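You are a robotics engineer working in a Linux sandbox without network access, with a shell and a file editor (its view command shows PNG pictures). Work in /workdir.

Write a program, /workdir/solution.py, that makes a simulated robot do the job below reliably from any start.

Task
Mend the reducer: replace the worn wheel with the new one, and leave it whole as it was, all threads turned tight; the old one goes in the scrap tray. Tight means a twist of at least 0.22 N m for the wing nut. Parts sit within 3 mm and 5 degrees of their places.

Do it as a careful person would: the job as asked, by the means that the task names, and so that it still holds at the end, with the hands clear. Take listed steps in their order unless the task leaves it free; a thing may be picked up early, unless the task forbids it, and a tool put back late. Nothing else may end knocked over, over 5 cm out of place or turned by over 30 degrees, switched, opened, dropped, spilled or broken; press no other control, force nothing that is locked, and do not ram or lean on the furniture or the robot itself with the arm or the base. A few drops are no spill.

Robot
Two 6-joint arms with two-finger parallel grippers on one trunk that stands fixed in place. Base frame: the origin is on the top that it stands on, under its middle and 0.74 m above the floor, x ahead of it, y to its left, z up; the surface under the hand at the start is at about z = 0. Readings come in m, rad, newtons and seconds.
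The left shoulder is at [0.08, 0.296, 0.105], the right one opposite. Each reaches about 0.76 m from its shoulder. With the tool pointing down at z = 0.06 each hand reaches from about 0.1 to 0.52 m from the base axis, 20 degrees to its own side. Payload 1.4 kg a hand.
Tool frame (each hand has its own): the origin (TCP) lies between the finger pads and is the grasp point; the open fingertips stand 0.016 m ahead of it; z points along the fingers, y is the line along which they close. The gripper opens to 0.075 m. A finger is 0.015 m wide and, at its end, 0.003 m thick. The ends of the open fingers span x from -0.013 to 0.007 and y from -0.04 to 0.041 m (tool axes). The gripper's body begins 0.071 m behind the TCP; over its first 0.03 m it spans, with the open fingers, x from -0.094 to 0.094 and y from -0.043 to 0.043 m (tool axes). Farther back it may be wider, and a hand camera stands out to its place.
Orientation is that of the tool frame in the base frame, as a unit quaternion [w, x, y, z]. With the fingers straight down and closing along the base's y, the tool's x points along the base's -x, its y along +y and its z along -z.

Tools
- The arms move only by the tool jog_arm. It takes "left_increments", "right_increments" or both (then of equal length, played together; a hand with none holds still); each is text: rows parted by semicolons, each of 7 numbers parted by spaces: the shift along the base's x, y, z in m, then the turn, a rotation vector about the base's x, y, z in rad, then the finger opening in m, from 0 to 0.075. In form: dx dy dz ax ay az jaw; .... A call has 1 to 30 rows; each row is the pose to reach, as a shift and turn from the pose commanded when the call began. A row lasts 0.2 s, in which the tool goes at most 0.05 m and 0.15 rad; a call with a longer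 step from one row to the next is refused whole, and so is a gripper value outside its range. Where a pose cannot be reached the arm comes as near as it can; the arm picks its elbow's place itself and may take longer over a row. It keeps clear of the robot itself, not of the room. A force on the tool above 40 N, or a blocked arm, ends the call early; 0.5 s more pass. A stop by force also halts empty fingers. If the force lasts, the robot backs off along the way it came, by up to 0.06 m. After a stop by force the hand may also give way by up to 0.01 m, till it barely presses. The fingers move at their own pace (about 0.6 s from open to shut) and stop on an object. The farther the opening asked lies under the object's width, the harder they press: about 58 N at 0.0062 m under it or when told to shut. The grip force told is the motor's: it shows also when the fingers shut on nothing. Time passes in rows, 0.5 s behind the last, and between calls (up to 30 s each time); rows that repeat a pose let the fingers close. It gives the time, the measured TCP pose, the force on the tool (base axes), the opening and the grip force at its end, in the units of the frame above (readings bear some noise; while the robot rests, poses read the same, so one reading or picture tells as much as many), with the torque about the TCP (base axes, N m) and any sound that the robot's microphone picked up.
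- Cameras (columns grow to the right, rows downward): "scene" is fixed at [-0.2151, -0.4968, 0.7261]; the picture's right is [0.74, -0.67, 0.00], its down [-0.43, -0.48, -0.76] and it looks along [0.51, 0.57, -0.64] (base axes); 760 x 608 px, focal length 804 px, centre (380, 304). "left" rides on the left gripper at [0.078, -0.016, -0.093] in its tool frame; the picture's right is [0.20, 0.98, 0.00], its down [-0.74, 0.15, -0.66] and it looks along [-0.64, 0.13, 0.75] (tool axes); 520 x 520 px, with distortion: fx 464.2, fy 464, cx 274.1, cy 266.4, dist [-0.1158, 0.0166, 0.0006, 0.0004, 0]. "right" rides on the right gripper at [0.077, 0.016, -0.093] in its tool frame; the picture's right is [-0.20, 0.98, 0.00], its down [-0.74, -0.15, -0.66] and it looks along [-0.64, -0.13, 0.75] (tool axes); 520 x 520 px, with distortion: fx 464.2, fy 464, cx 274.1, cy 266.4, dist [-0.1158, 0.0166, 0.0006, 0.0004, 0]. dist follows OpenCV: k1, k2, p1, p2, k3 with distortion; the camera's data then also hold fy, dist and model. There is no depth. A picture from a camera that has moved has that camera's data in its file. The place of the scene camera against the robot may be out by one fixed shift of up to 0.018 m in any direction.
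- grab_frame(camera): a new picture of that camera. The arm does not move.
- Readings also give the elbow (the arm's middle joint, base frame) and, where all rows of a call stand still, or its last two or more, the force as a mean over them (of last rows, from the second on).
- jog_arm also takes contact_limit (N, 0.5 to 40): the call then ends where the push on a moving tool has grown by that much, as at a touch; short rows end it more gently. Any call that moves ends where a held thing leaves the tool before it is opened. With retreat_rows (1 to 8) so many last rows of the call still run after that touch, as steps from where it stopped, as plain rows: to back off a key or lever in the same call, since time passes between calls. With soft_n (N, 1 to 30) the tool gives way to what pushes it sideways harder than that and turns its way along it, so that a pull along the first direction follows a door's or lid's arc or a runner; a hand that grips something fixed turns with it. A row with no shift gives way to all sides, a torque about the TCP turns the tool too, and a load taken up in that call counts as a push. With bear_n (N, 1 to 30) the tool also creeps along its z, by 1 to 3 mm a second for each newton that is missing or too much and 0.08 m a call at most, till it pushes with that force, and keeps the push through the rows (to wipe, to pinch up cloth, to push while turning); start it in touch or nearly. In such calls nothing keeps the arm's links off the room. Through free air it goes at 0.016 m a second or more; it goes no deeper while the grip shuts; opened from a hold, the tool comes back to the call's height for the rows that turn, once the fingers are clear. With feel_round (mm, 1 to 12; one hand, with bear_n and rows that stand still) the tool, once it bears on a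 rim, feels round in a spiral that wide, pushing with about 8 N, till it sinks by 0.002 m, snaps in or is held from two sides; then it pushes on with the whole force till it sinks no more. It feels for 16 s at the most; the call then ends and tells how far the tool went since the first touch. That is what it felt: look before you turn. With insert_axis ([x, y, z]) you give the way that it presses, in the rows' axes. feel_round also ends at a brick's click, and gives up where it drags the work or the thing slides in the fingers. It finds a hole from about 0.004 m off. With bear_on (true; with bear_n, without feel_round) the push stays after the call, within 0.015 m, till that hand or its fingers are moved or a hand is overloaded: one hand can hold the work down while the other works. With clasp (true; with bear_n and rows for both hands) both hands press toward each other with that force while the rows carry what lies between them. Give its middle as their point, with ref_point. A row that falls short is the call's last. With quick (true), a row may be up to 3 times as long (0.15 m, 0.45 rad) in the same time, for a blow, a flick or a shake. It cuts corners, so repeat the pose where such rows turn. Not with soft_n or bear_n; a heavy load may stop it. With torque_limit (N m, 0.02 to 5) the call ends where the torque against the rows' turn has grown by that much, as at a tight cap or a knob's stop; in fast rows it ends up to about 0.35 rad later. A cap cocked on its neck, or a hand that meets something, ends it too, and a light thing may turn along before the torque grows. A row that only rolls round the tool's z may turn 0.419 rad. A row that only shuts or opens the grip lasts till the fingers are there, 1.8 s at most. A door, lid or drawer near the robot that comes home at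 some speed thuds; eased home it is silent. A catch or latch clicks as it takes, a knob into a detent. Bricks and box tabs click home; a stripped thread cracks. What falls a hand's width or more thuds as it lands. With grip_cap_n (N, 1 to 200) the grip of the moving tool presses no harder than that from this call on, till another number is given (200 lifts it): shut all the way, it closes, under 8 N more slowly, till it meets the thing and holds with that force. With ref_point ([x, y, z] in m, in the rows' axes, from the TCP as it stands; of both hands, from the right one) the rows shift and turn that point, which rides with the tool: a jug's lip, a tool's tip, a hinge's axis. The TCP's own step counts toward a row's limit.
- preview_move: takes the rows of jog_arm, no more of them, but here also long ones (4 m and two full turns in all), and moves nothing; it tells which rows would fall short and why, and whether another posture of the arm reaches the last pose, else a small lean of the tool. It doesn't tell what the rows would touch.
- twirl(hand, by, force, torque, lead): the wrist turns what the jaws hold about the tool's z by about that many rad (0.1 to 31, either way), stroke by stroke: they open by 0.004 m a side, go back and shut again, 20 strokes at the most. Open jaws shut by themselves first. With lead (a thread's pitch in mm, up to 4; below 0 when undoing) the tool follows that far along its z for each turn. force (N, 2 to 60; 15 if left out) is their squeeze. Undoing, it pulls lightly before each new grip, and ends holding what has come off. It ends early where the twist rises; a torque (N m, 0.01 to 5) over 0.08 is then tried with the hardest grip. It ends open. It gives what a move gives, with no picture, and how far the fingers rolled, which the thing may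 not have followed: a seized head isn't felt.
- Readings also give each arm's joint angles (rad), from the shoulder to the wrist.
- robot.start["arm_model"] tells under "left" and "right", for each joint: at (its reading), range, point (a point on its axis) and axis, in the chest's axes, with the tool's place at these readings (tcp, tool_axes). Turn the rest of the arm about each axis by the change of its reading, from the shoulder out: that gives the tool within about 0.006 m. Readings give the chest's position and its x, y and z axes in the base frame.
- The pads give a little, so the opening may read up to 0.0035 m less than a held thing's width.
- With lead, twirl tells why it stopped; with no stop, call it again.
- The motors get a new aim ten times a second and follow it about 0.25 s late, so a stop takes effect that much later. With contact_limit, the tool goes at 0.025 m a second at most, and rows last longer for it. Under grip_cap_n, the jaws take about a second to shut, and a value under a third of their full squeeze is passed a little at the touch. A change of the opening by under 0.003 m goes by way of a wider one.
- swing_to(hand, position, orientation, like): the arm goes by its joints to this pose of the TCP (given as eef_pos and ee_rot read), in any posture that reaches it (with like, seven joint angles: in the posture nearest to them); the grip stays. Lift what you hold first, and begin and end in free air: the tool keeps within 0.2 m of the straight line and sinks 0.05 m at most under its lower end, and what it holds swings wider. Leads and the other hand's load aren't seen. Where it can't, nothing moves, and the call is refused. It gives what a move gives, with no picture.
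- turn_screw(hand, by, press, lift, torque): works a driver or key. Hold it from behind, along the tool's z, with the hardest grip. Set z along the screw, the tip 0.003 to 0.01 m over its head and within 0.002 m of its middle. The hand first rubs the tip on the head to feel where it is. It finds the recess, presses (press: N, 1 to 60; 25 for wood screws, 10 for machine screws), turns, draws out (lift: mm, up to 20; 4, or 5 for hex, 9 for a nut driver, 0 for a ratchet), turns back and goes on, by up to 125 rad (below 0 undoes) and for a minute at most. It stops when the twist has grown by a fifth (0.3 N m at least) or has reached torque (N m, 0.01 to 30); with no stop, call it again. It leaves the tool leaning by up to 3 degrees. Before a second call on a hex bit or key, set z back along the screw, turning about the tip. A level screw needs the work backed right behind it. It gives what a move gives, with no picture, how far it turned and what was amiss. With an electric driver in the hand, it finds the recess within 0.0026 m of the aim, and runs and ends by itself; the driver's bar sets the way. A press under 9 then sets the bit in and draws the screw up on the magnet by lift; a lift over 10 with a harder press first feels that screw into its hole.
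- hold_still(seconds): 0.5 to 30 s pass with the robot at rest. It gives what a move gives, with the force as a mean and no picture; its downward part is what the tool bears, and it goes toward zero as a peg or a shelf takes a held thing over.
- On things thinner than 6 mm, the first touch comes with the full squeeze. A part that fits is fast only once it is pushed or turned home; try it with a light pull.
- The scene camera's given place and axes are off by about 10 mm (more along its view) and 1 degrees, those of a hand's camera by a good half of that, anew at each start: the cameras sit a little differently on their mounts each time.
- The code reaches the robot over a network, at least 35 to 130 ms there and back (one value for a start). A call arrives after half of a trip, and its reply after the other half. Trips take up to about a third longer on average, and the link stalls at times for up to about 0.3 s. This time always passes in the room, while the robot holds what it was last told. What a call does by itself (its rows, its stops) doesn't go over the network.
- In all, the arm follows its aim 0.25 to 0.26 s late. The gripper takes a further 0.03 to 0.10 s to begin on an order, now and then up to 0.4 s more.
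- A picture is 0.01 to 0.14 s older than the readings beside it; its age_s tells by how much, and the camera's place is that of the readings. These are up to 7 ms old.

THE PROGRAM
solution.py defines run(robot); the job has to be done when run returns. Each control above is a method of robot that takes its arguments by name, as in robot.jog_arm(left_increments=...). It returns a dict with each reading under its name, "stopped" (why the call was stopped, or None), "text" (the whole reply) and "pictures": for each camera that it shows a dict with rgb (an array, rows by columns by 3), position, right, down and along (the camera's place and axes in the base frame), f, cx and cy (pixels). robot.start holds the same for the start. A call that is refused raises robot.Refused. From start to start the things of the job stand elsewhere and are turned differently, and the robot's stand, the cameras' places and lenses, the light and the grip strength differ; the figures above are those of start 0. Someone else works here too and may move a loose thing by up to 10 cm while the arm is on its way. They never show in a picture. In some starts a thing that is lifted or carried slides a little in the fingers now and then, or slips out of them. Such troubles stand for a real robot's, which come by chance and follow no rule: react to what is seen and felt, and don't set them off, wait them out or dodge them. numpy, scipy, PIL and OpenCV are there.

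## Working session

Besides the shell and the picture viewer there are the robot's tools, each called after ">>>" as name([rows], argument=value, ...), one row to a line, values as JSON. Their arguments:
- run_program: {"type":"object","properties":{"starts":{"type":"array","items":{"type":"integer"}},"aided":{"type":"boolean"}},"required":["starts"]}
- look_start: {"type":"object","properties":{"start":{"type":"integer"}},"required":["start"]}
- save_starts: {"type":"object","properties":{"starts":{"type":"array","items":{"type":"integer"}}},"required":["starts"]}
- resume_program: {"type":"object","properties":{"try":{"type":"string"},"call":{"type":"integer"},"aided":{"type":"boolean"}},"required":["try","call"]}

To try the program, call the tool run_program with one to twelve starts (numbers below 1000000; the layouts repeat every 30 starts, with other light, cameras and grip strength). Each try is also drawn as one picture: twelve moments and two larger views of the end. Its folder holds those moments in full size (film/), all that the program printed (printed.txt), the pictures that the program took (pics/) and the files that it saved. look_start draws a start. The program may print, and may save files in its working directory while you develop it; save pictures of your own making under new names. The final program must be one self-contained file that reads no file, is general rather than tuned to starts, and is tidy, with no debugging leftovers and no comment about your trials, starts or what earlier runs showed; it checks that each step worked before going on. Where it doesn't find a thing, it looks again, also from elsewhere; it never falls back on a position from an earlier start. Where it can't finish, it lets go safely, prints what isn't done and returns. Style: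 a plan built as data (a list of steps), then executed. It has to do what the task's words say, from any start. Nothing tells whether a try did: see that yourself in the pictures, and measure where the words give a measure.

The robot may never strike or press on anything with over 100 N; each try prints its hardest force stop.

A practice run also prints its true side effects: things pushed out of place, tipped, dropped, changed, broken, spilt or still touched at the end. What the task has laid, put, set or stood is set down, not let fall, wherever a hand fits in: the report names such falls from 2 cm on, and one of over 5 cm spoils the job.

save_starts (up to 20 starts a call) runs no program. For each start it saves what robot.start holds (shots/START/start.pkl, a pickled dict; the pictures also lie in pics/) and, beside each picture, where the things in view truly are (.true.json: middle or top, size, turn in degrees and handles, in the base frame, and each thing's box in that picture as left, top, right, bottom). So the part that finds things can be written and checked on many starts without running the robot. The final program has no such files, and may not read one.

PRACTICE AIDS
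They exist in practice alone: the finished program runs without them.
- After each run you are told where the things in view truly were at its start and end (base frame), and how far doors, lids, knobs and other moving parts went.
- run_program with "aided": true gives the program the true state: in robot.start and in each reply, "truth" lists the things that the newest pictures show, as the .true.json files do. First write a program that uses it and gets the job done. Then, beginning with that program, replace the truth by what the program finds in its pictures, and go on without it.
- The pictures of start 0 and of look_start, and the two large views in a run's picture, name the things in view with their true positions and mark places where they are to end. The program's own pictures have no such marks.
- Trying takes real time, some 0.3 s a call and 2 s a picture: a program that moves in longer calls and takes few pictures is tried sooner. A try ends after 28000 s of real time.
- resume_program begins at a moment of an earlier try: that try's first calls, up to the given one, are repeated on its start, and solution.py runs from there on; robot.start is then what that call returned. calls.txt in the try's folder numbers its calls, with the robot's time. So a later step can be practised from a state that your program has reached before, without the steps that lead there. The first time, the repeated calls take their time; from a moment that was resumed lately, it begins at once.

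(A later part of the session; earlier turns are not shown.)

View /workdir/pics/sheet0.png

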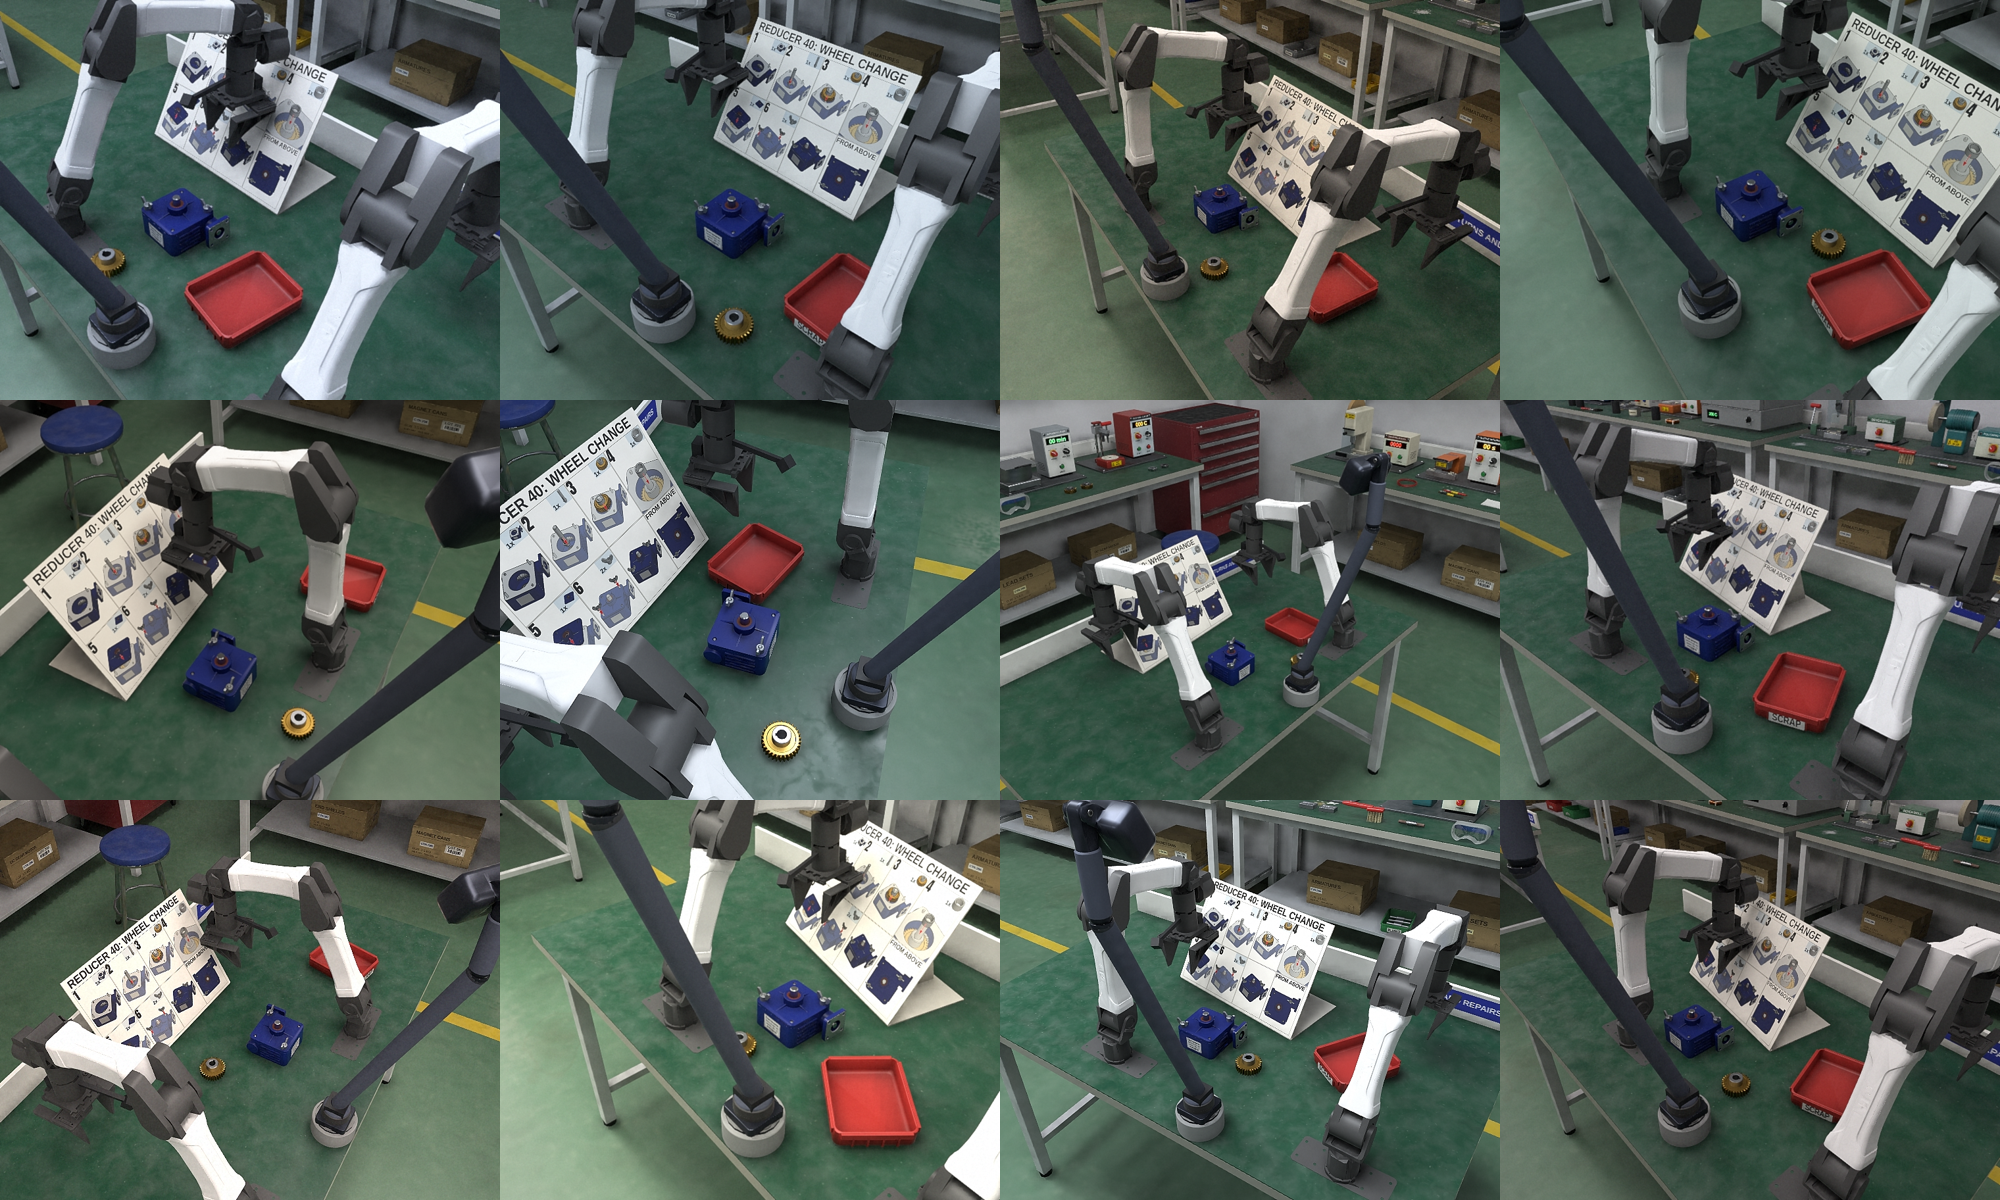

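View /workdir/pics/sheet1.png

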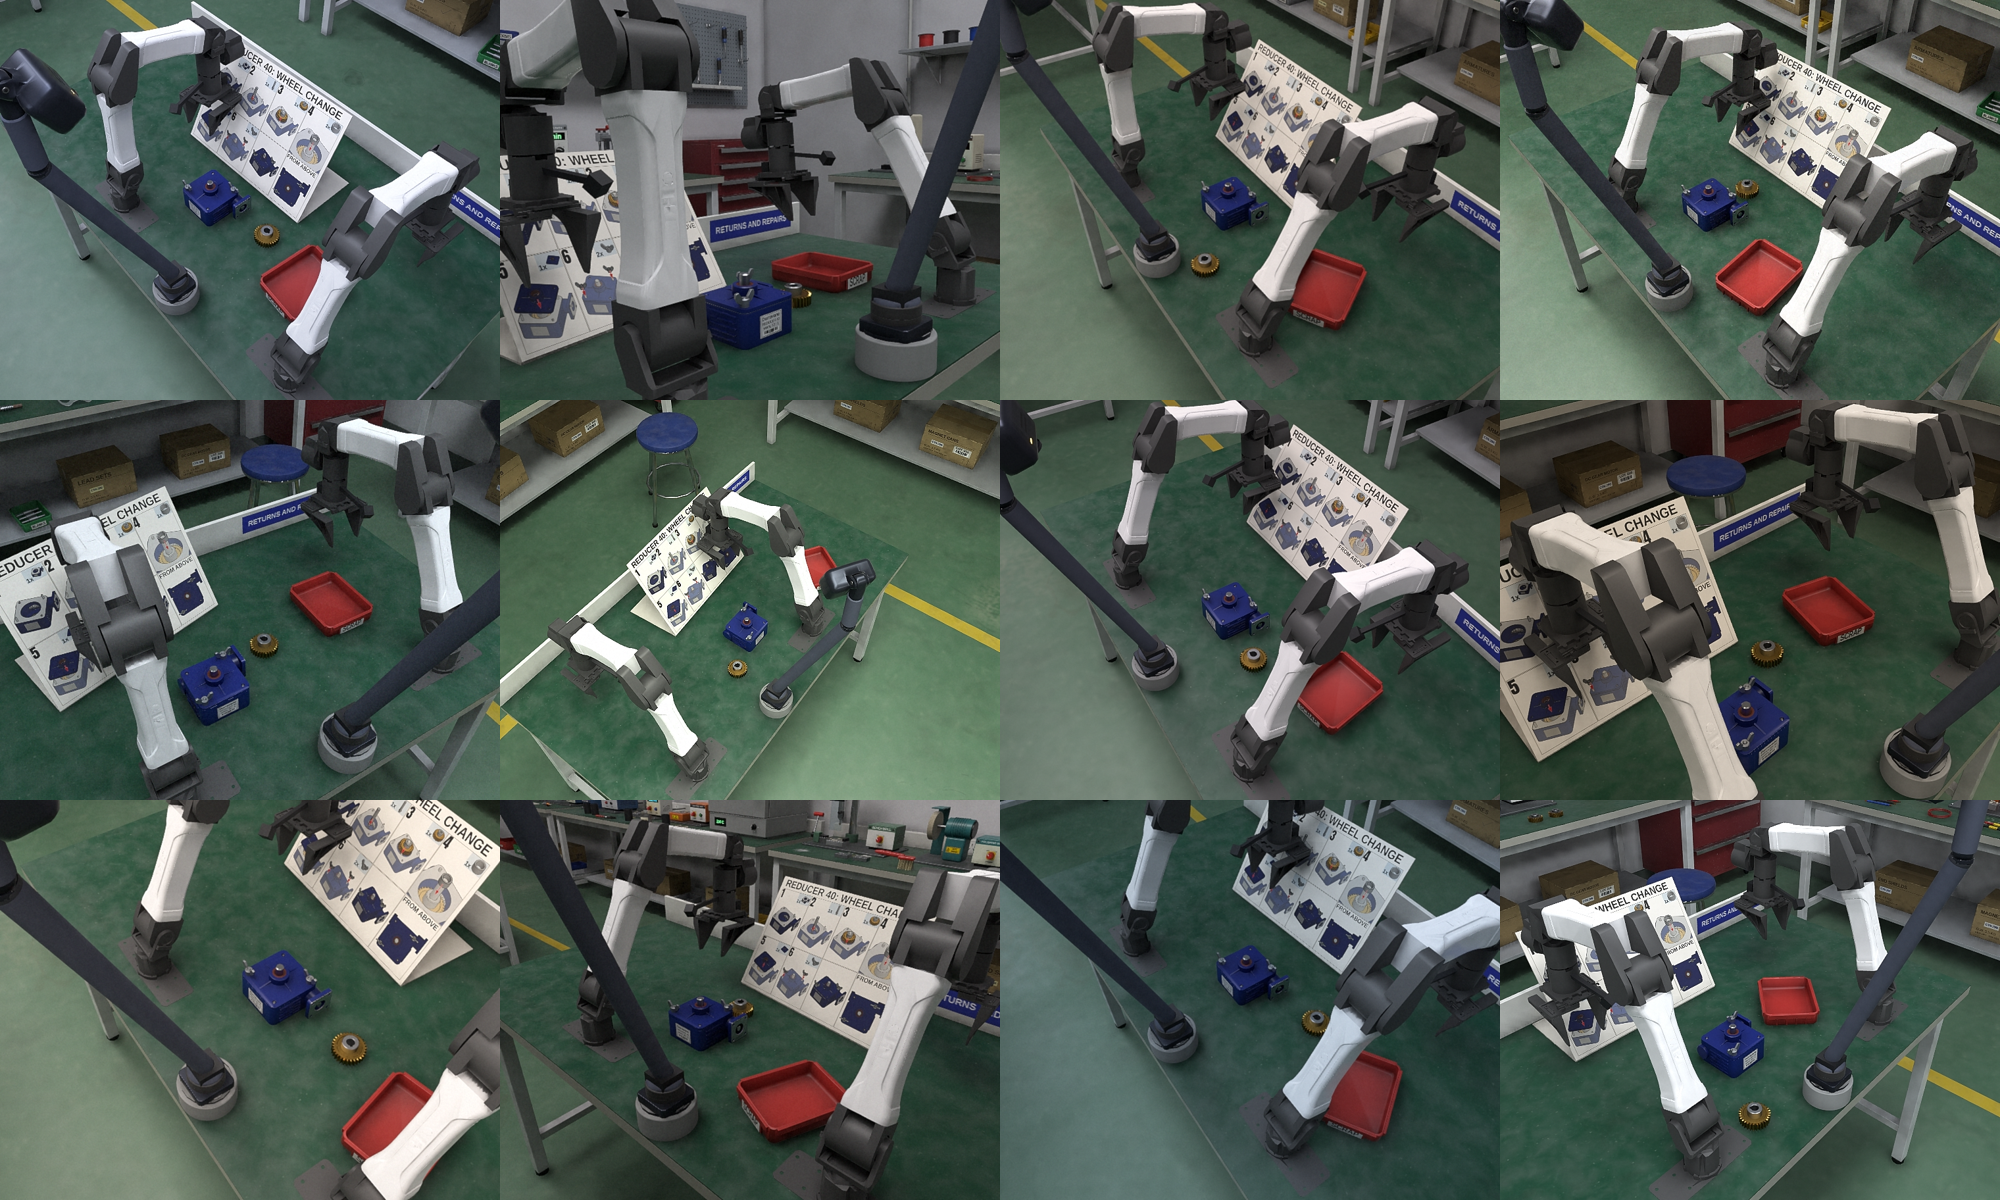

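View /workdir/pics/sheet2.png

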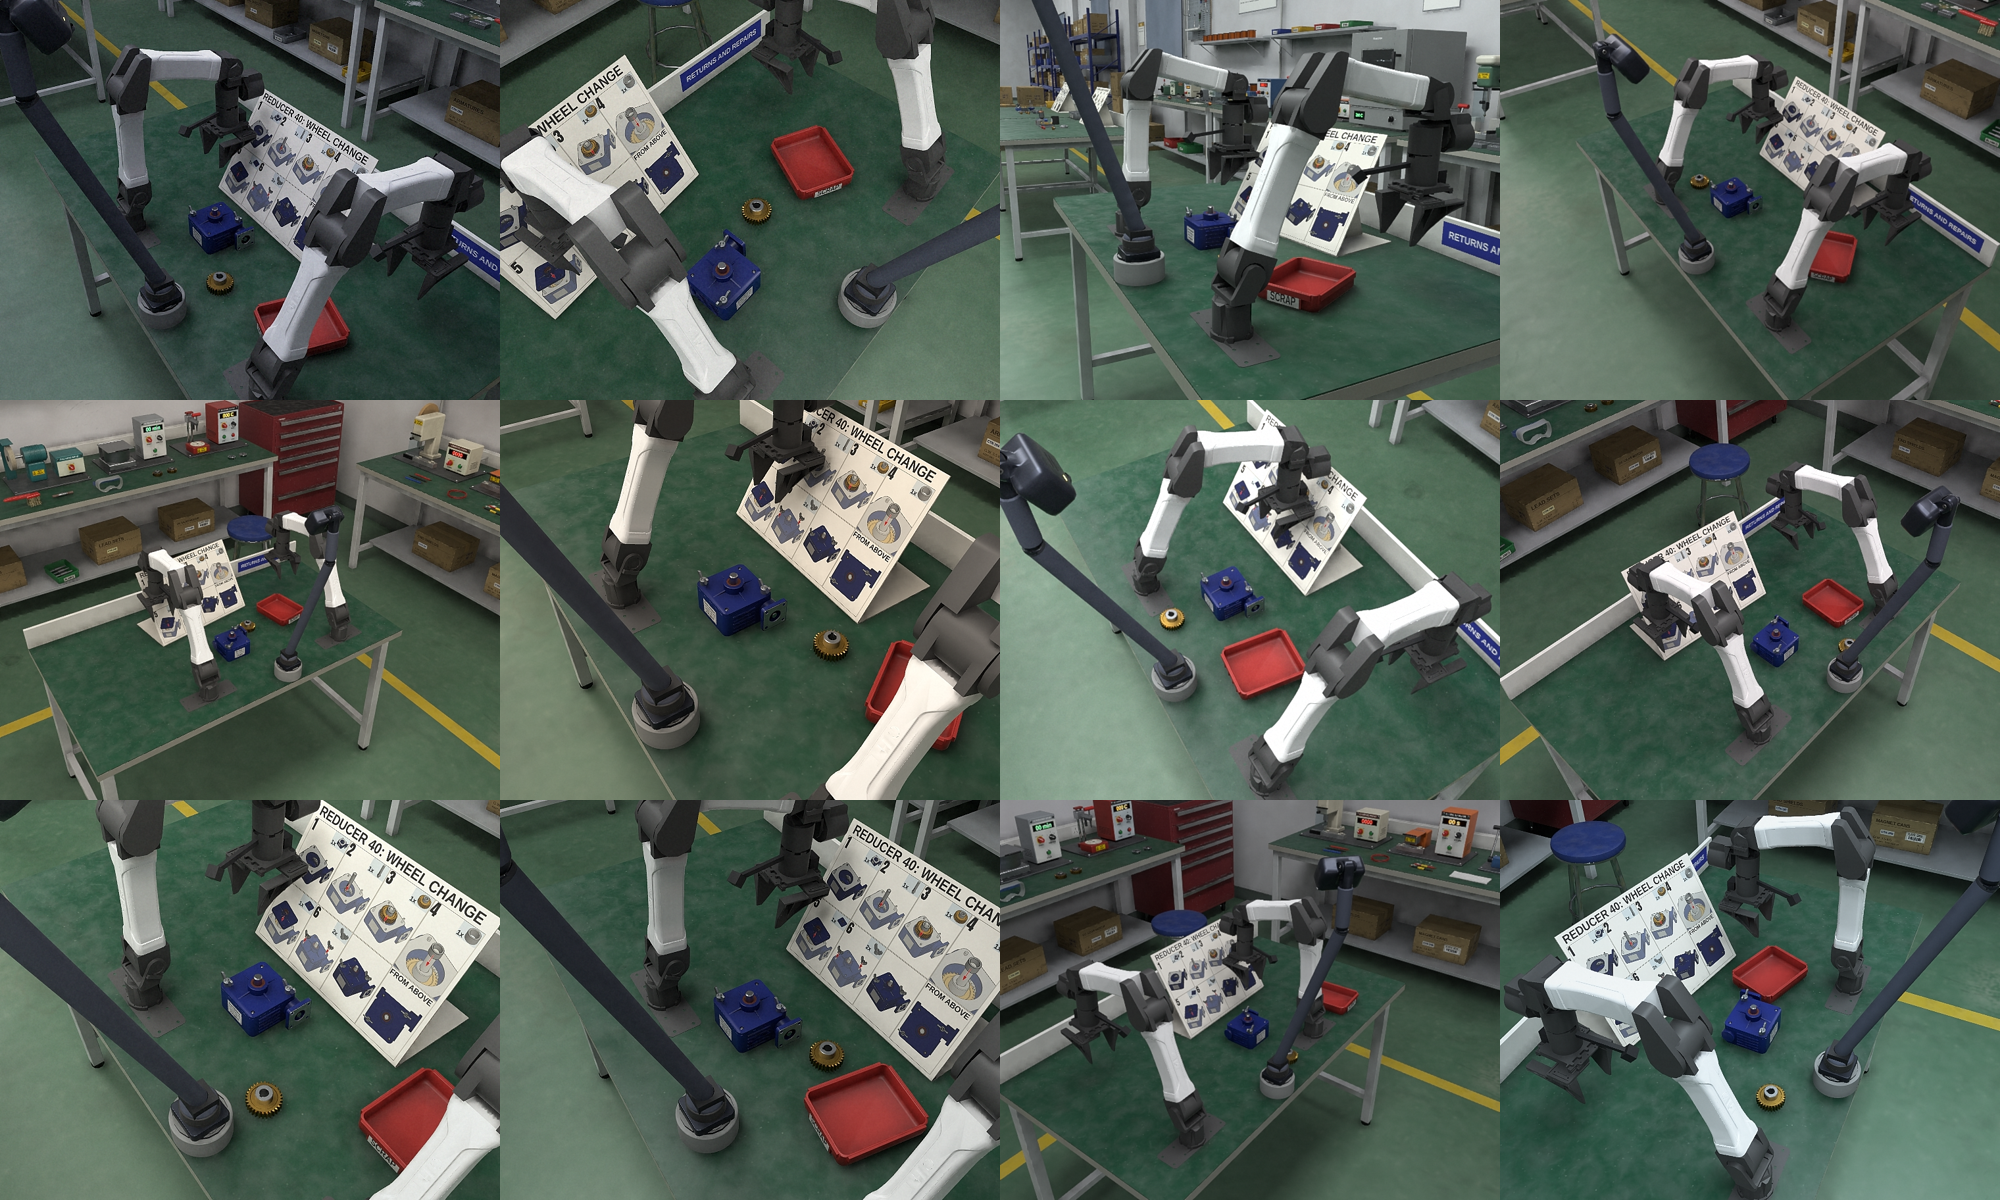

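```bash
cd /workdir; python3 -c "
import json,pickle
for s in range(40):
    t=json.load(open(f'shots/{s}/pics/000_scene.true.json'))['things']
    D={}
    for x in t:
        if 'centre' in x: D.setdefault(x['name'],[]).append(x)
    f=lambda n: ' '.join('(%.3f %.3f %4.0f)'%(x['centre'][0],x['centre'][1],x['yaw']) for x in D.get(n,[]))
    print(s,'sh',f('keyed shaft'),'hy',D['reducer housing'][0]['yaw'],'nw',f('new wheel'),'tr',f('scrap tray'),'lf',f('leaflet'), len(D.get('wing nut',[])), set(D)-{'keyed shaft','new wheel','side cover','wing nut','leaflet','reducer housing','scrap tray'} or '')
"; grep -o "\] \[.*\]" layouts.txt | sort | uniq -c | sort -rn | head -12
```

```text
0 sh (0.220 0.150 -180) hy -90.0 nw (0.069 0.161   97) tr (0.194 -0.069   83) lf (0.490 0.270  -88) 2 
1 sh (0.220 0.050 -180) hy -90.0 nw (0.057 -0.101 -148) tr (0.203 -0.211  -95) lf (0.518 0.091  -95) 2 
2 sh (0.220 0.150 -180) hy -90.0 nw (0.108 -0.020 -165) tr (0.281 -0.206  -91) lf (0.432 0.109  -91) 2 
3 sh (0.170 0.150 -180) hy -90.0 nw (0.247 0.010  159) tr (0.225 -0.121  -98) lf (0.456 0.088  -87) 2 
4 sh (0.220 -0.150 -180) hy -90.0 nw (0.051 -0.132 -146) tr (0.114 -0.508  -87) lf (0.462 -0.235  -89) 2 
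5 sh (0.220 -0.050 -180) hy -90.0 nw (0.108 0.109   20) tr (0.256 -0.239  -19) lf (0.512 -0.098 -101) 2 
6 sh (0.220 0.050 -180) hy -90.0 nw (0.092 -0.121  174) tr (0.221 -0.252  -92) lf (0.518 0.033  -85) 2 
7 sh (0.220 0.150 -180) hy -90.0 nw (0.085 0.090   47) tr (0.203 -0.103  -73) lf (0.473 0.246 -104) 2 
8 sh (0.220 -0.150 -180) hy -90.0 nw (0.318 -0.002  -90) tr (0.189 -0.511 -103) lf (0.544 -0.083  -93) 2 
9 sh (0.220 0.150 -180) hy -90.0 nw (0.098 0.160  131) tr (0.177 -0.079  141) lf (0.503 0.209 -104) 2 
10 sh (0.220 0.150 -180) hy -90.0 nw (0.199 0.012  126) tr (0.336 -0.199 -123) lf (0.465 0.170 -100) 2 
11 sh (0.170 0.200 -180) hy -90.0 nw (0.141 0.010  -69) tr (0.289 -0.135  -74) lf (0.406 0.234 -100) 2 
12 sh (0.220 0.150 -180) hy -90.0 nw (0.256 -0.017 -101) tr (0.226 -0.175  -95) lf (0.432 0.176  -89) 2 
13 sh (0.220 0.050 -180) hy -90.0 nw (0.256 -0.101   32) tr (0.309 -0.249  -89) lf (0.473 0.137  -81) 2 
14 sh (0.220 0.050 -180) hy -90.0 nw (0.078 -0.078 -171) tr (0.247 -0.281  -61) lf (0.451 0.134  -91) 2 
15 sh (0.220 0.150 -180) hy -90.0 nw (0.344 0.152    9) tr (0.174 -0.099  100) lf (0.539 0.143  -88) 2 
16 sh (0.220 0.150 -180) hy -90.0 nw (0.282 0.000   49) tr (0.311 -0.201  -91) lf (0.491 0.252  -74) 2 
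17 sh (0.220 -0.150 -180) hy -90.0 nw (0.162 -0.023   53) tr (0.185 -0.517 -123) lf (0.514 -0.207  -86) 2 
18 sh (0.220 0.050 -180) hy -90.0 nw (0.200 -0.091  124) tr (0.304 -0.261  -82) lf (0.545 0.126  -88) 2 
19 sh (0.220 0.150 -180) hy -90.0 nw (0.335 -0.015  113) tr (0.337 -0.194 -105) lf (0.505 0.205  -91) 2 
20 sh (0.220 0.100 -180) hy -90.0 nw (0.251 -0.071 -124) tr (0.216 -0.239  -78) lf (0.542 0.185  -94) 2 
21 sh (0.220 0.150 -180) hy -90.0 nw (0.344 0.147   28) tr (0.167 -0.137 -112) lf (0.532 0.030  -97) 2 
22 sh (0.220 0.050 -180) hy -90.0 nw (0.277 -0.136  131) tr (0.235 -0.310  -59) lf (0.496 0.150  -84) 2 
23 sh (0.220 0.050 -180) hy -90.0 nw (0.063 0.155   44) tr (0.254 -0.185   46) lf (0.551 0.084  -92) 2 
24 sh (0.220 0.150 -180) hy -90.0 nw (0.141 -0.003  110) tr (0.214 -0.205 -106) lf (0.431 0.116  -89) 2 
25 sh (0.220 0.150 -180) hy -90.0 nw (0.286 -0.018   18) tr (0.278 -0.195 -116) lf (0.527 0.208  -84) 2 
26 sh (0.220 0.150 -180) hy -90.0 nw  tr (0.259 -0.210  -63) lf (0.483 0.147  -80) 2 
27 sh (0.220 0.150 -180) hy -90.0 nw (0.190 0.298   60) tr (0.311 -0.212  -53) lf (0.545 0.107  -91) 2 
28 sh (0.220 0.100 -180) hy -90.0 nw (0.305 -0.027   -1) tr (0.320 -0.201  -81) lf (0.509 0.115  -82) 2 
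29 sh (0.220 0.150 -180) hy -90.0 nw (0.310 -0.026   51) tr (0.357 -0.187  -61) lf (0.488 0.201  -91) 2 
30 sh (0.220 0.150 -180) hy -90.0 nw (0.069 0.161   97) tr (0.194 -0.069   83) lf (0.490 0.270  -88) 2 
31 sh (0.220 0.050 -180) hy -90.0 nw (0.057 -0.101 -148) tr (0.203 -0.211  -95) lf (0.518 0.091  -95) 2 
32 sh (0.220 0.150 -180) hy -90.0 nw (0.108 -0.020 -165) tr (0.281 -0.206  -91) lf (0.432 0.109  -91) 2 
33 sh (0.170 0.150 -180) hy -90.0 nw (0.247 0.010  159) tr (0.225 -0.121  -98) lf (0.456 0.088  -87) 2 
34 sh (0.220 -0.150 -180) hy -90.0 nw (0.051 -0.132 -146) tr (0.114 -0.508  -87) lf (0.462 -0.235  -89) 2 
35 sh (0.220 -0.050 -180) hy -90.0 nw (0.108 0.109   20) tr (0.256 -0.239  -19) lf (0.512 -0.098 -101) 2 
36 sh (0.220 0.050 -180) hy -90.0 nw (0.092 -0.121  174) tr (0.221 -0.252  -92) lf (0.518 0.033  -85) 2 
37 sh (0.220 0.150 -180) hy -90.0 nw (0.085 0.090   47) tr (0.203 -0.103  -73) lf (0.473 0.246 -104) 2 
38 sh (0.220 -0.150 -180) hy -90.0 nw (0.318 -0.002  -90) tr (0.189 -0.511 -103) lf (0.544 -0.083  -93) 2 
39 sh (0.220 0.150 -180) hy -90.0 nw (0.098 0.160  131) tr (0.177 -0.079  141) lf (0.503 0.209 -104) 2 
     80 ] [0.036, 0.014, 0.022]
     40 ] [0.42, 0.193, 0.265]
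     40 ] [0.133, 0.118, 0.071]
     40 ] [0.13, 0.16, 0.035]
     40 ] [0.104, 0.104, 0.026]
     40 ] [0.022, 0.022, 0.086]
     39 ] [0.062, 0.062, 0.032]
      2 ] [0.0001, 0.0001, 0.105]
      2 ] [0.0, -0.0, 0.105]
      2 ] [-0.0001, -0.0001, 0.105]
      2 ] [-0.0, -0.0, 0.105]
      1 ] [0.0002, 0.0, 0.1051]
```

```bash
cd /workdir; python3 -c "
from PIL import Image
im=Image.open('shots/32/pics/000_scene.png').crop((380,0,760,420)).resize((1520,1680),Image.LANCZOS); im.save('pics/leaf.png')
"
```

```text
(no output)
```

View /workdir/pics/leaf.png

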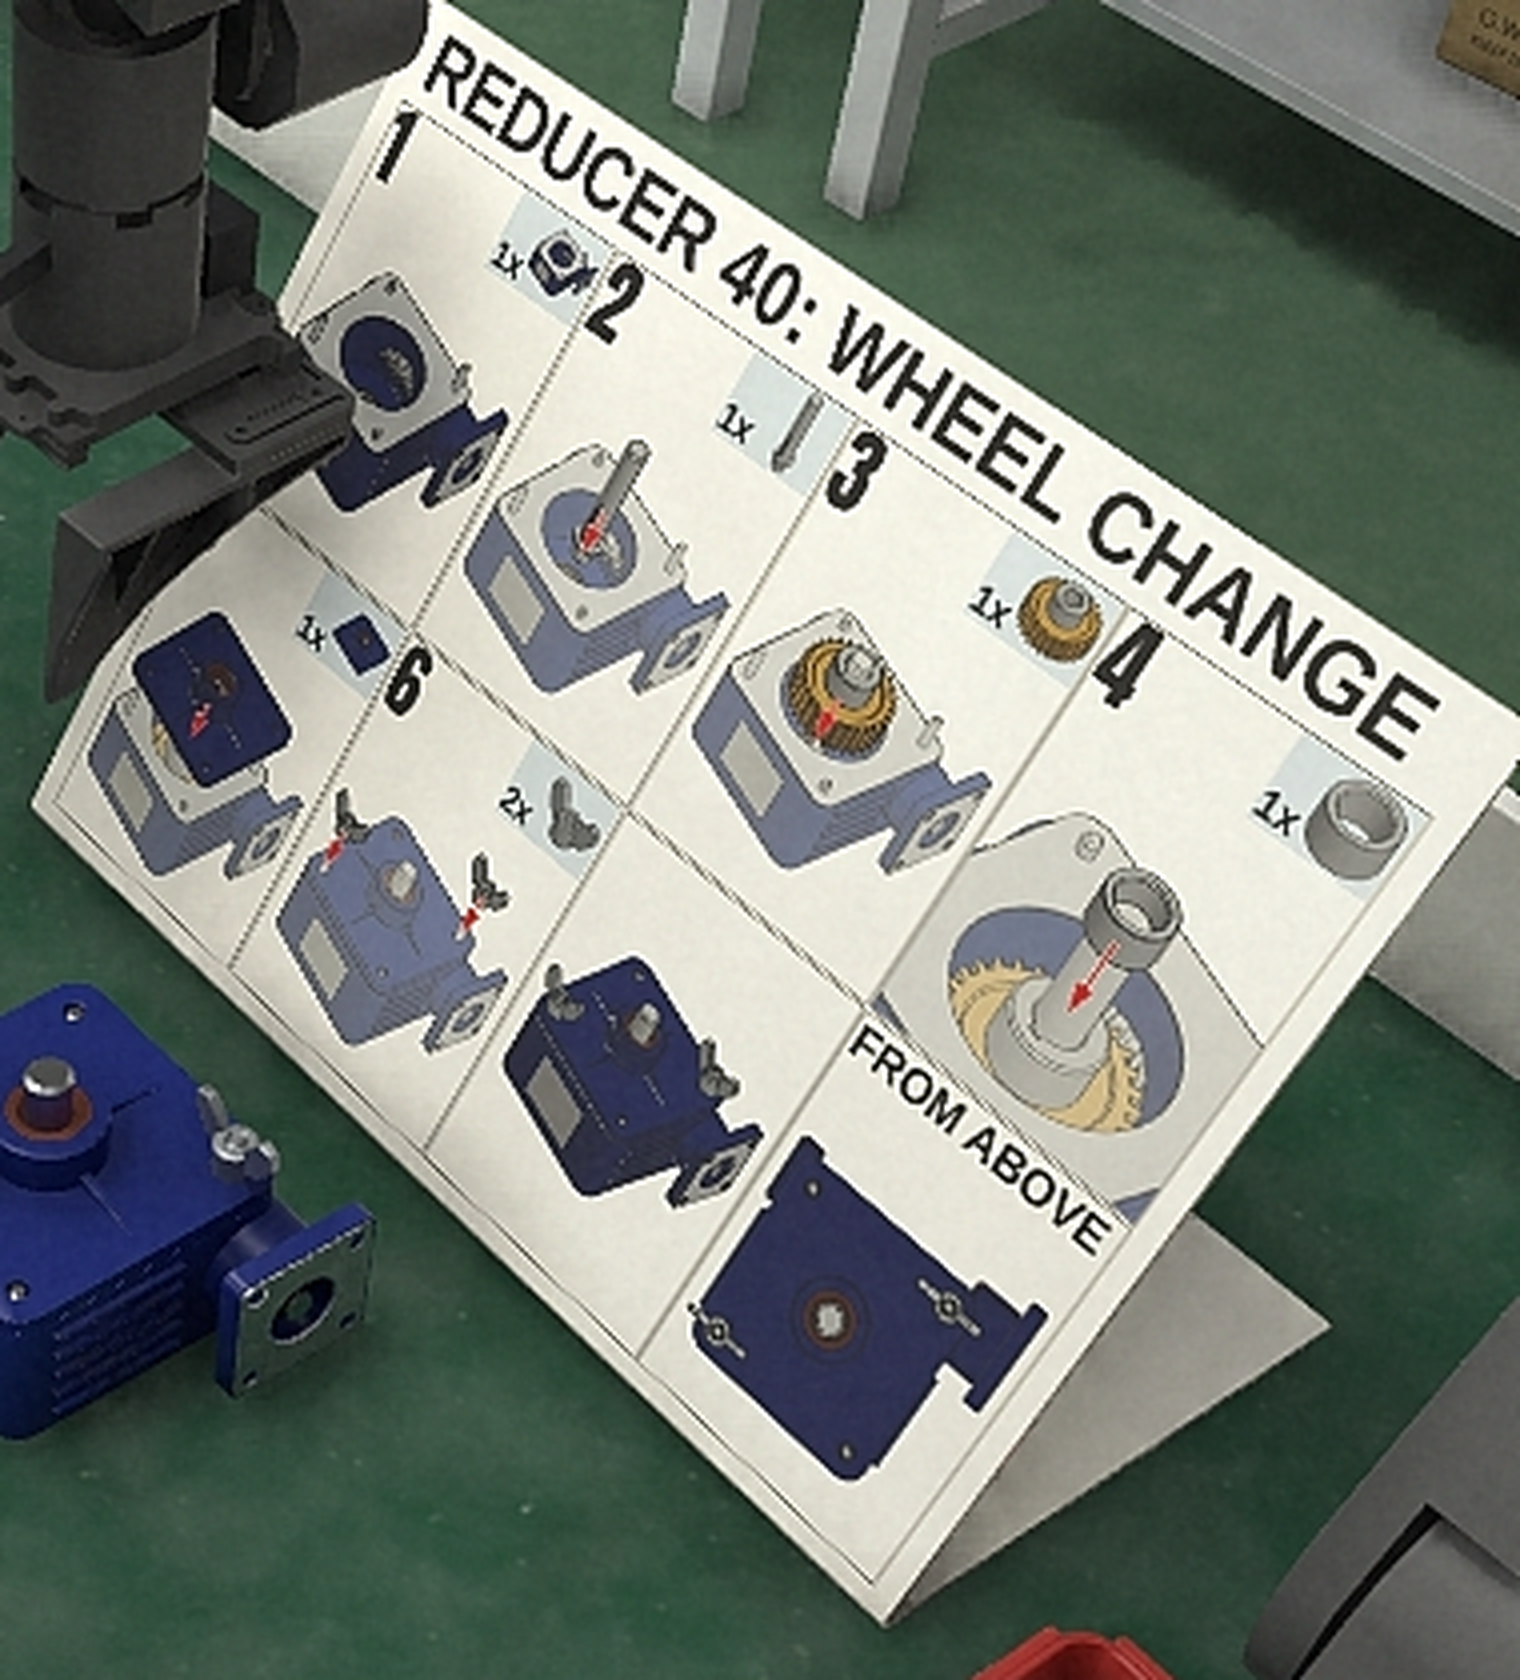

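```bash
cd /workdir; cat > solution.py <<'EOF'
import numpy as np, pickle, os, time
from scipy.spatial.transform import Rotation as Rot
def R_of(q): return Rot.from_quat([q[1],q[2],q[3],q[0]]).as_matrix()
DOWN=np.diag([-1.,1,-1])
def Rz(a): return Rot.from_rotvec([0,0,a]).as_matrix()
def run(robot):
    print(os.getcwd(), os.listdir('.'), [a for a in dir(robot) if not a.startswith('_')])
    st={'r':robot.start}
    log=[]
    def go(h,p,R,jaw,v=0.03):
        r=st['r']; p0=np.array(r[h+'_eef_pos']); R0=R_of(r[h+'_ee_rot'])
        d=np.array(p)-p0; w=Rot.from_matrix(R@R0.T).as_rotvec()
        n=int(max(1,np.ceil(np.linalg.norm(d)/v),np.ceil(np.linalg.norm(w)/0.14)))
        rows=';'.join(' '.join('%.5f'%x for x in [*(d*(i+1)/n),*(w*(i+1)/n),jaw]) for i in range(n))
        t=time.time()
        r=robot.jog_arm(**{h+'_increments':rows}); st['r']=r
        print('go',p,'->',r[h+'_eef_pos'],np.degrees(Rot.from_matrix(R_of(r[h+'_ee_rot'])@R.T).as_rotvec()).round(2),r[h+'_force'],r['stopped'],list(r['pictures']),time.time()-t)
        return r
    def pic(c):
        t=time.time()
        r=robot.grab_frame(camera=c); log.append((c,dict(st['r']),r)); print('pic',time.time()-t)
        return r
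    r=go('left',[0.25,0.2,0.17],DOWN,0.075); print(r['text']); print(r.keys())
    r=pic('left'); print(r['text']); print(r.keys()); print({k:v for k,v in r['pictures']['left'].items() if k!='rgb'})
    for p,yaw,jaw in [([0.17,0.15,0.14],0,0.075),([0.20,0.15,0.12],0,0.075),([0.18,0.19,0.11],0,0.03),([0.18,0.19,0.11],0,0.0),([0.2,0.18,0.13],-0.8,0.075),([0.22,0.2,0.13],-1.57,0.075),([0.25,0.18,0.13],-2.3,0.075),([0.19,0.12,0.13],0.8,0.075)]:
        go('left',p,Rz(yaw)@DOWN,jaw); go('left',p,Rz(yaw)@DOWN,jaw); pic('left')
    pic('scene')
    pickle.dump(log,open('log.pkl','wb'))
EOF
```

```text
(no output)
```

>>> run_program(starts=[0], aided=true)

```text
start 0: the program ran to its end; ended at 23 s after 27 calls; force stops 0; side effects: none; picture: runs/003_start0/film.png
truly, at the start (base frame, m): keyed shaft middle [0.22, 0.15, 0.047], turned -180.0 degrees; new wheel middle [0.069, 0.161, 0.016], turned 97.0 degrees; side cover middle [0.22, 0.15, 0.061], turned -90.0 degrees; wing nut middle [0.18, 0.19, 0.069], turned -90.0 degrees; wing nut middle [0.26, 0.11, 0.069], turned -90.0 degrees; scrap tray top [0.194, -0.069, 0.004], turned 83.0 degrees; leaflet middle [0.49, 0.27, 0.133], turned -88.0 degrees; reducer housing middle [0.227, 0.14, 0.036], turned -90.0 degrees; scrap tray middle [0.194, -0.069, 0.018], turned 83.0 degrees
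truly, at the end (base frame, m): keyed shaft middle [0.22, 0.15, 0.047], turned -180.0 degrees; new wheel middle [0.069, 0.161, 0.016], turned 97.0 degrees; side cover middle [0.22, 0.15, 0.061], turned -90.0 degrees; wing nut middle [0.18, 0.19, 0.069], turned -90.0 degrees; wing nut middle [0.26, 0.11, 0.069], turned -90.0 degrees; scrap tray top [0.194, -0.069, 0.004], turned 83.0 degrees; reducer housing middle [0.227, 0.14, 0.036], turned -90.0 degrees; scrap tray middle [0.194, -0.069, 0.018], turned 83.0 degrees; leaflet middle [0.49, 0.27, 0.133], turned -88.0 degrees
 about the tool's z of", 'chest position', 'chest axes', 'truth', 'pictures'])
pic 1.5004773139953613
taken
dict_keys(['stopped', 'text', 'taken', 'truth', 'pictures'])
{'position': array([0.1765, 0.1854, 0.2644]), 'right': array([-0.2008,  0.9796, -0.0038]), 'down': array([0.7399, 0.1542, 0.6548]), 'along': array([ 0.6421,  0.1287, -0.7558]), 'f': 464.2, 'cx': 274.1, 'cy': 266.4, 'fy': 464.0, 'dist': array([-0.1158,  0.0166,  0.0006,  0.0004,  0.    ]), 'model': 'radial', 'age_s': 0.036}
go [0.17, 0.15, 0.14] -> [0.1685, 0.1479, 0.1393] [0.23 0.57 0.11] [2.6, -1.2, 2.1] None [] 1.3584866523742676
go [0.17, 0.15, 0.14] -> [0.1692, 0.15, 0.1399] [ 0.23 -0.34  0.  ] [2.3, -1.2, 2.2] None [] 0.9564342498779297
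pic 1.4200575351715088
go [0.2, 0.15, 0.12] -> [0.1988, 0.1502, 0.1231] [-0.46 -1.03  0.11] [-0.6, -0.5, 1.1] None [] 1.0713753700256348
go [0.2, 0.15, 0.12] -> [0.2004, 0.1516, 0.1193] [0.23 0.   0.23] [-0.5, -1.0, 0.3] None [] 0.7434873580932617
pic 1.435736894607544
go [0.18, 0.19, 0.11] -> [0.182, 0.1896, 0.109] [ 0.46  0.69 -0.23] [1.2, -2.2, 2.6] None [] 0.8495795726776123
go [0.18, 0.19, 0.11] -> [0.1798, 0.1908, 0.1099] [ 0.11  0.   -0.23] [1.2, -1.7, 1.7] None [] 0.8075804710388184
pic 1.082557201385498
go [0.18, 0.19, 0.11] -> [0.1792, 0.191, 0.1099] [ 0.   -0.11 -0.11] [2.6, -1.0, 1.3] None [] 1.2812769412994385
go [0.18, 0.19, 0.11] -> [0.1789, 0.1901, 0.1099] [-0.23  0.    0.  ] [-0.7, 1.8, -0.3] None [] 1.1332979202270508
pic 1.168416976928711
go [0.2, 0.18, 0.13] -> [0.1989, 0.1812, 0.1271] [-0.21  0.09  1.17] [-2.2, 2.7, -2.7] None [] 1.6053617000579834
go [0.2, 0.18, 0.13] -> [0.1999, 0.1797, 0.1303] [-0.21  0.09 -0.21] [-1.1, 2.5, -1.8] None [] 1.6449151039123535
pic 1.3062667846679688
go [0.22, 0.2, 0.13] -> [0.2245, 0.1948, 0.1316] [ 0.   -0.16 -0.37] [1.4, -2.8, 1.2] None [] 1.7228193283081055
go [0.22, 0.2, 0.13] -> [0.2193, 0.2004, 0.1302] [-0.08 -0.24 -0.21] [1.5, -1.4, 1.3] None [] 1.1090888977050781
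pic 1.4877402782440186
go [0.25, 0.18, 0.13] -> [0.2466, 0.184, 0.1285] [0.52 0.23 0.45] [0.8, -0.6, -0.1] None [] 1.631324052810669
go [0.25, 0.18, 0.13] -> [0.248, 0.1818, 0.1298] [ 0.1   0.05 -0.06] [-2.0, 2.1, -1.4] None [] 1.4490911960601807
pic 1.4613404273986816
go [0.19, 0.12, 0.13] -> [0.1973, 0.1149, 0.1313] [ 0.36  0.03 -0.81] [2.3, -1.9, 1.1] None [] 5.15821385383606
go [0.19, 0.12, 0.13] -> [0.1887, 0.1215, 0.1295] [0.17 0.19 0.17] [3.3, -1.8, 2.2] None [] 1.4242584705352783
pic 1.562082290649414
pic 1.0302577018737793
```

```bash
cd /workdir; ls -R runs/003_start0; head -c 2500 runs/003_start0/printed.txt; cat runs/003_start0/calls.txt | cut -c1-150 | head; python3 -c "
from PIL import Image
import glob
fs=sorted(glob.glob('runs/003_start0/pics/*left.png'))
print(fs)
W=Image.new('RGB',(3*520,3*520))
for i,f in enumerate(fs[-9:]): W.paste(Image.open(f),((i%3)*520,(i//3)*520))
W.save('pics/a.png')"
```

```text
runs/003_start0:
calls.txt
film
film.png
log.pkl
pics
printed.txt
solution.py

runs/003_start0/film:
00_0s.png
01_5s.png
02_5s.png
03_11s.png
04_11s.png
05_16s.png
06_16s.png
07_22s.png
08_22s.png
09_23s.png
10_23s.png
11_23s.png

runs/003_start0/pics:
000_left.json
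000_left.png
000_right.json
000_right.png
000_scene.json
000_scene.png
002_left.json
002_left.png
005_left.json
005_left.png
009_left.json
009_left.png
012_left.json
012_left.png
015_left.json
015_left.png
019_left.json
019_left.png
022_left.json
022_left.png
026_left.json
026_left.png
030_left.json
030_left.png
031_scene.json
031_scene.png
/workdir/runs/003_start0 ['.link', 'solution.py', 'printed.txt', 'pics'] ['Refused', 'start']
go [0.25, 0.2, 0.17] -> [0.2528, 0.2001, 0.1709] [-0.34  0.23 -0.23] [2.5, 0.8, 1.3] None [] 1.8071203231811523
t: 1.6
left_eef_pos: [0.2528, 0.2001, 0.1709]
left_ee_rot: [-0.002, 0.002, 1.0, -0.003]
left_force: [2.5, 0.8, 1.3]
left_moment: [0.03, -0.03, -0.06]
left_grip_width: 0.075
left_grasp_force: 0.1
left_joint angles: [0.396, -0.044, 0.0, 1.686, 1.499, 1.566, 0.393]
left_elbow: [0.0681, 0.2968, 0.3692]
right_eef_pos: [0.3971, -0.2957, 0.1267]
right_ee_rot: [-0.004, -0.001, 1.0, 0.003]
right_force: [-1.2, 0.4, -0.4]
right_moment: [-0.02, 0.0, 0.02]
right_grip_width: 0.075
right_grasp_force: 0.1
right_joint angles: [0.009, 0.438, 0.0, 1.283, 1.428, 1.564, 0.007]
right_elbow: [0.192, -0.2988, 0.3441]
left joints allow a turn about the tool's z of: [2.443, -1.571]
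chest position: [0.0, -0.0001, 0.1049]
chest axes: [[1.0, 0.0, 0.0], [0.0, 1.0, 0.0], [0.0, 0.0, 1.0]]
dict_keys(['stopped', 'text', 't', 'left_eef_pos', 'left_ee_rot', 'left_force', 'left_moment', 'left_grip_width', 'left_grasp_force', 'left_joint angles', 'left_elbow', 'right_eef_pos', 'right_ee_rot', 'right_force', 'right_moment', 'right_grip_width', 'right_grasp_force', 'right_joint angles', 'right_elbow', "left joints allow a turn about the tool's z of", 'chest position', 'chest axes', 'truth', 'pictures'])
pic 1.5004773139953613
taken
dict_keys(['stopped', 'text', 'taken', 'truth', 'pictures'])
{'position': array([0.1765, 0.1854, 0.2644]), 'right': array([-0.2008,  0.9796, -0.0038]), 'down': array([0.7399, 0.1542, 0.6548]), 'along': array([ 0.6421,  0.1287, -0.7558]), 'f': 464.2, 'cx': 274.1, 'cy': 266.4, 'fy': 464.0, 'dist': array([-0.1158,  0.0166,  0.0006,  0.0004,  0.    ]), 'model': 'radial', 'age_s': 0.036}
go [0.17, 0.15, 0.14] -> [0.1685, 0.1479, 0.1393] [0.23 0.57 0.11] [2.6, -1.2, 2.1] None [] 1.3584866523742676
go [0.17, 0.15, 0.14] -> [0.1692, 0.15, 0.1399] [ 0.23 -0.34  0.  ] [2.3, -1.2, 2.2] None [] 0.9564342498779297
pic 1.4200575351715088
go [0.2, 0.15, 0.12] -> [0.1988, 0.1502, 0.1231] [-0.46 -1.03  0.11] [-0.6, -0.5, 1.1] None [] 1.0713753700256348
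go [0.2, 0.15, 0.12] -> [0.2004, 0.1516, 0.1193] [0.23 0.   0.23] [-0.5, -1.0, 0.3] None [] 0.7434873580932617
pic 1.435736894607544
go [0.18, 0.19, 0.11] -> [0.182, 0.1896, 0.109] [ 0.46  0.69 -0.23] [1.2, -2.2, 2.6] None [] 0.8495795726776123
go [0.18, 0.19, 0.11] -> [0.1798, 0.1908, 0.1099] [ 0.11  0.   -0.23] [1.2, -1.7, 1.7] None1 1.6 s jog_arm
2 1.6 s grab_frame
3 3.0 s jog_arm
4 3.7 s jog_arm
5 3.8 s grab_frame
6 4.7 s jog_arm
7 5.5 s jog_arm
8 5.5 s grab_frame
9 6.5 s jog_arm
10 7.3 s jog_arm
['runs/003_start0/pics/000_left.png', 'runs/003_start0/pics/002_left.png', 'runs/003_start0/pics/005_left.png', 'runs/003_start0/pics/009_left.png', 'runs/003_start0/pics/012_left.png', 'runs/003_start0/pics/015_left.png', 'runs/003_start0/pics/019_left.png', 'runs/003_start0/pics/022_left.png', 'runs/003_start0/pics/026_left.png', 'runs/003_start0/pics/030_left.png']
```

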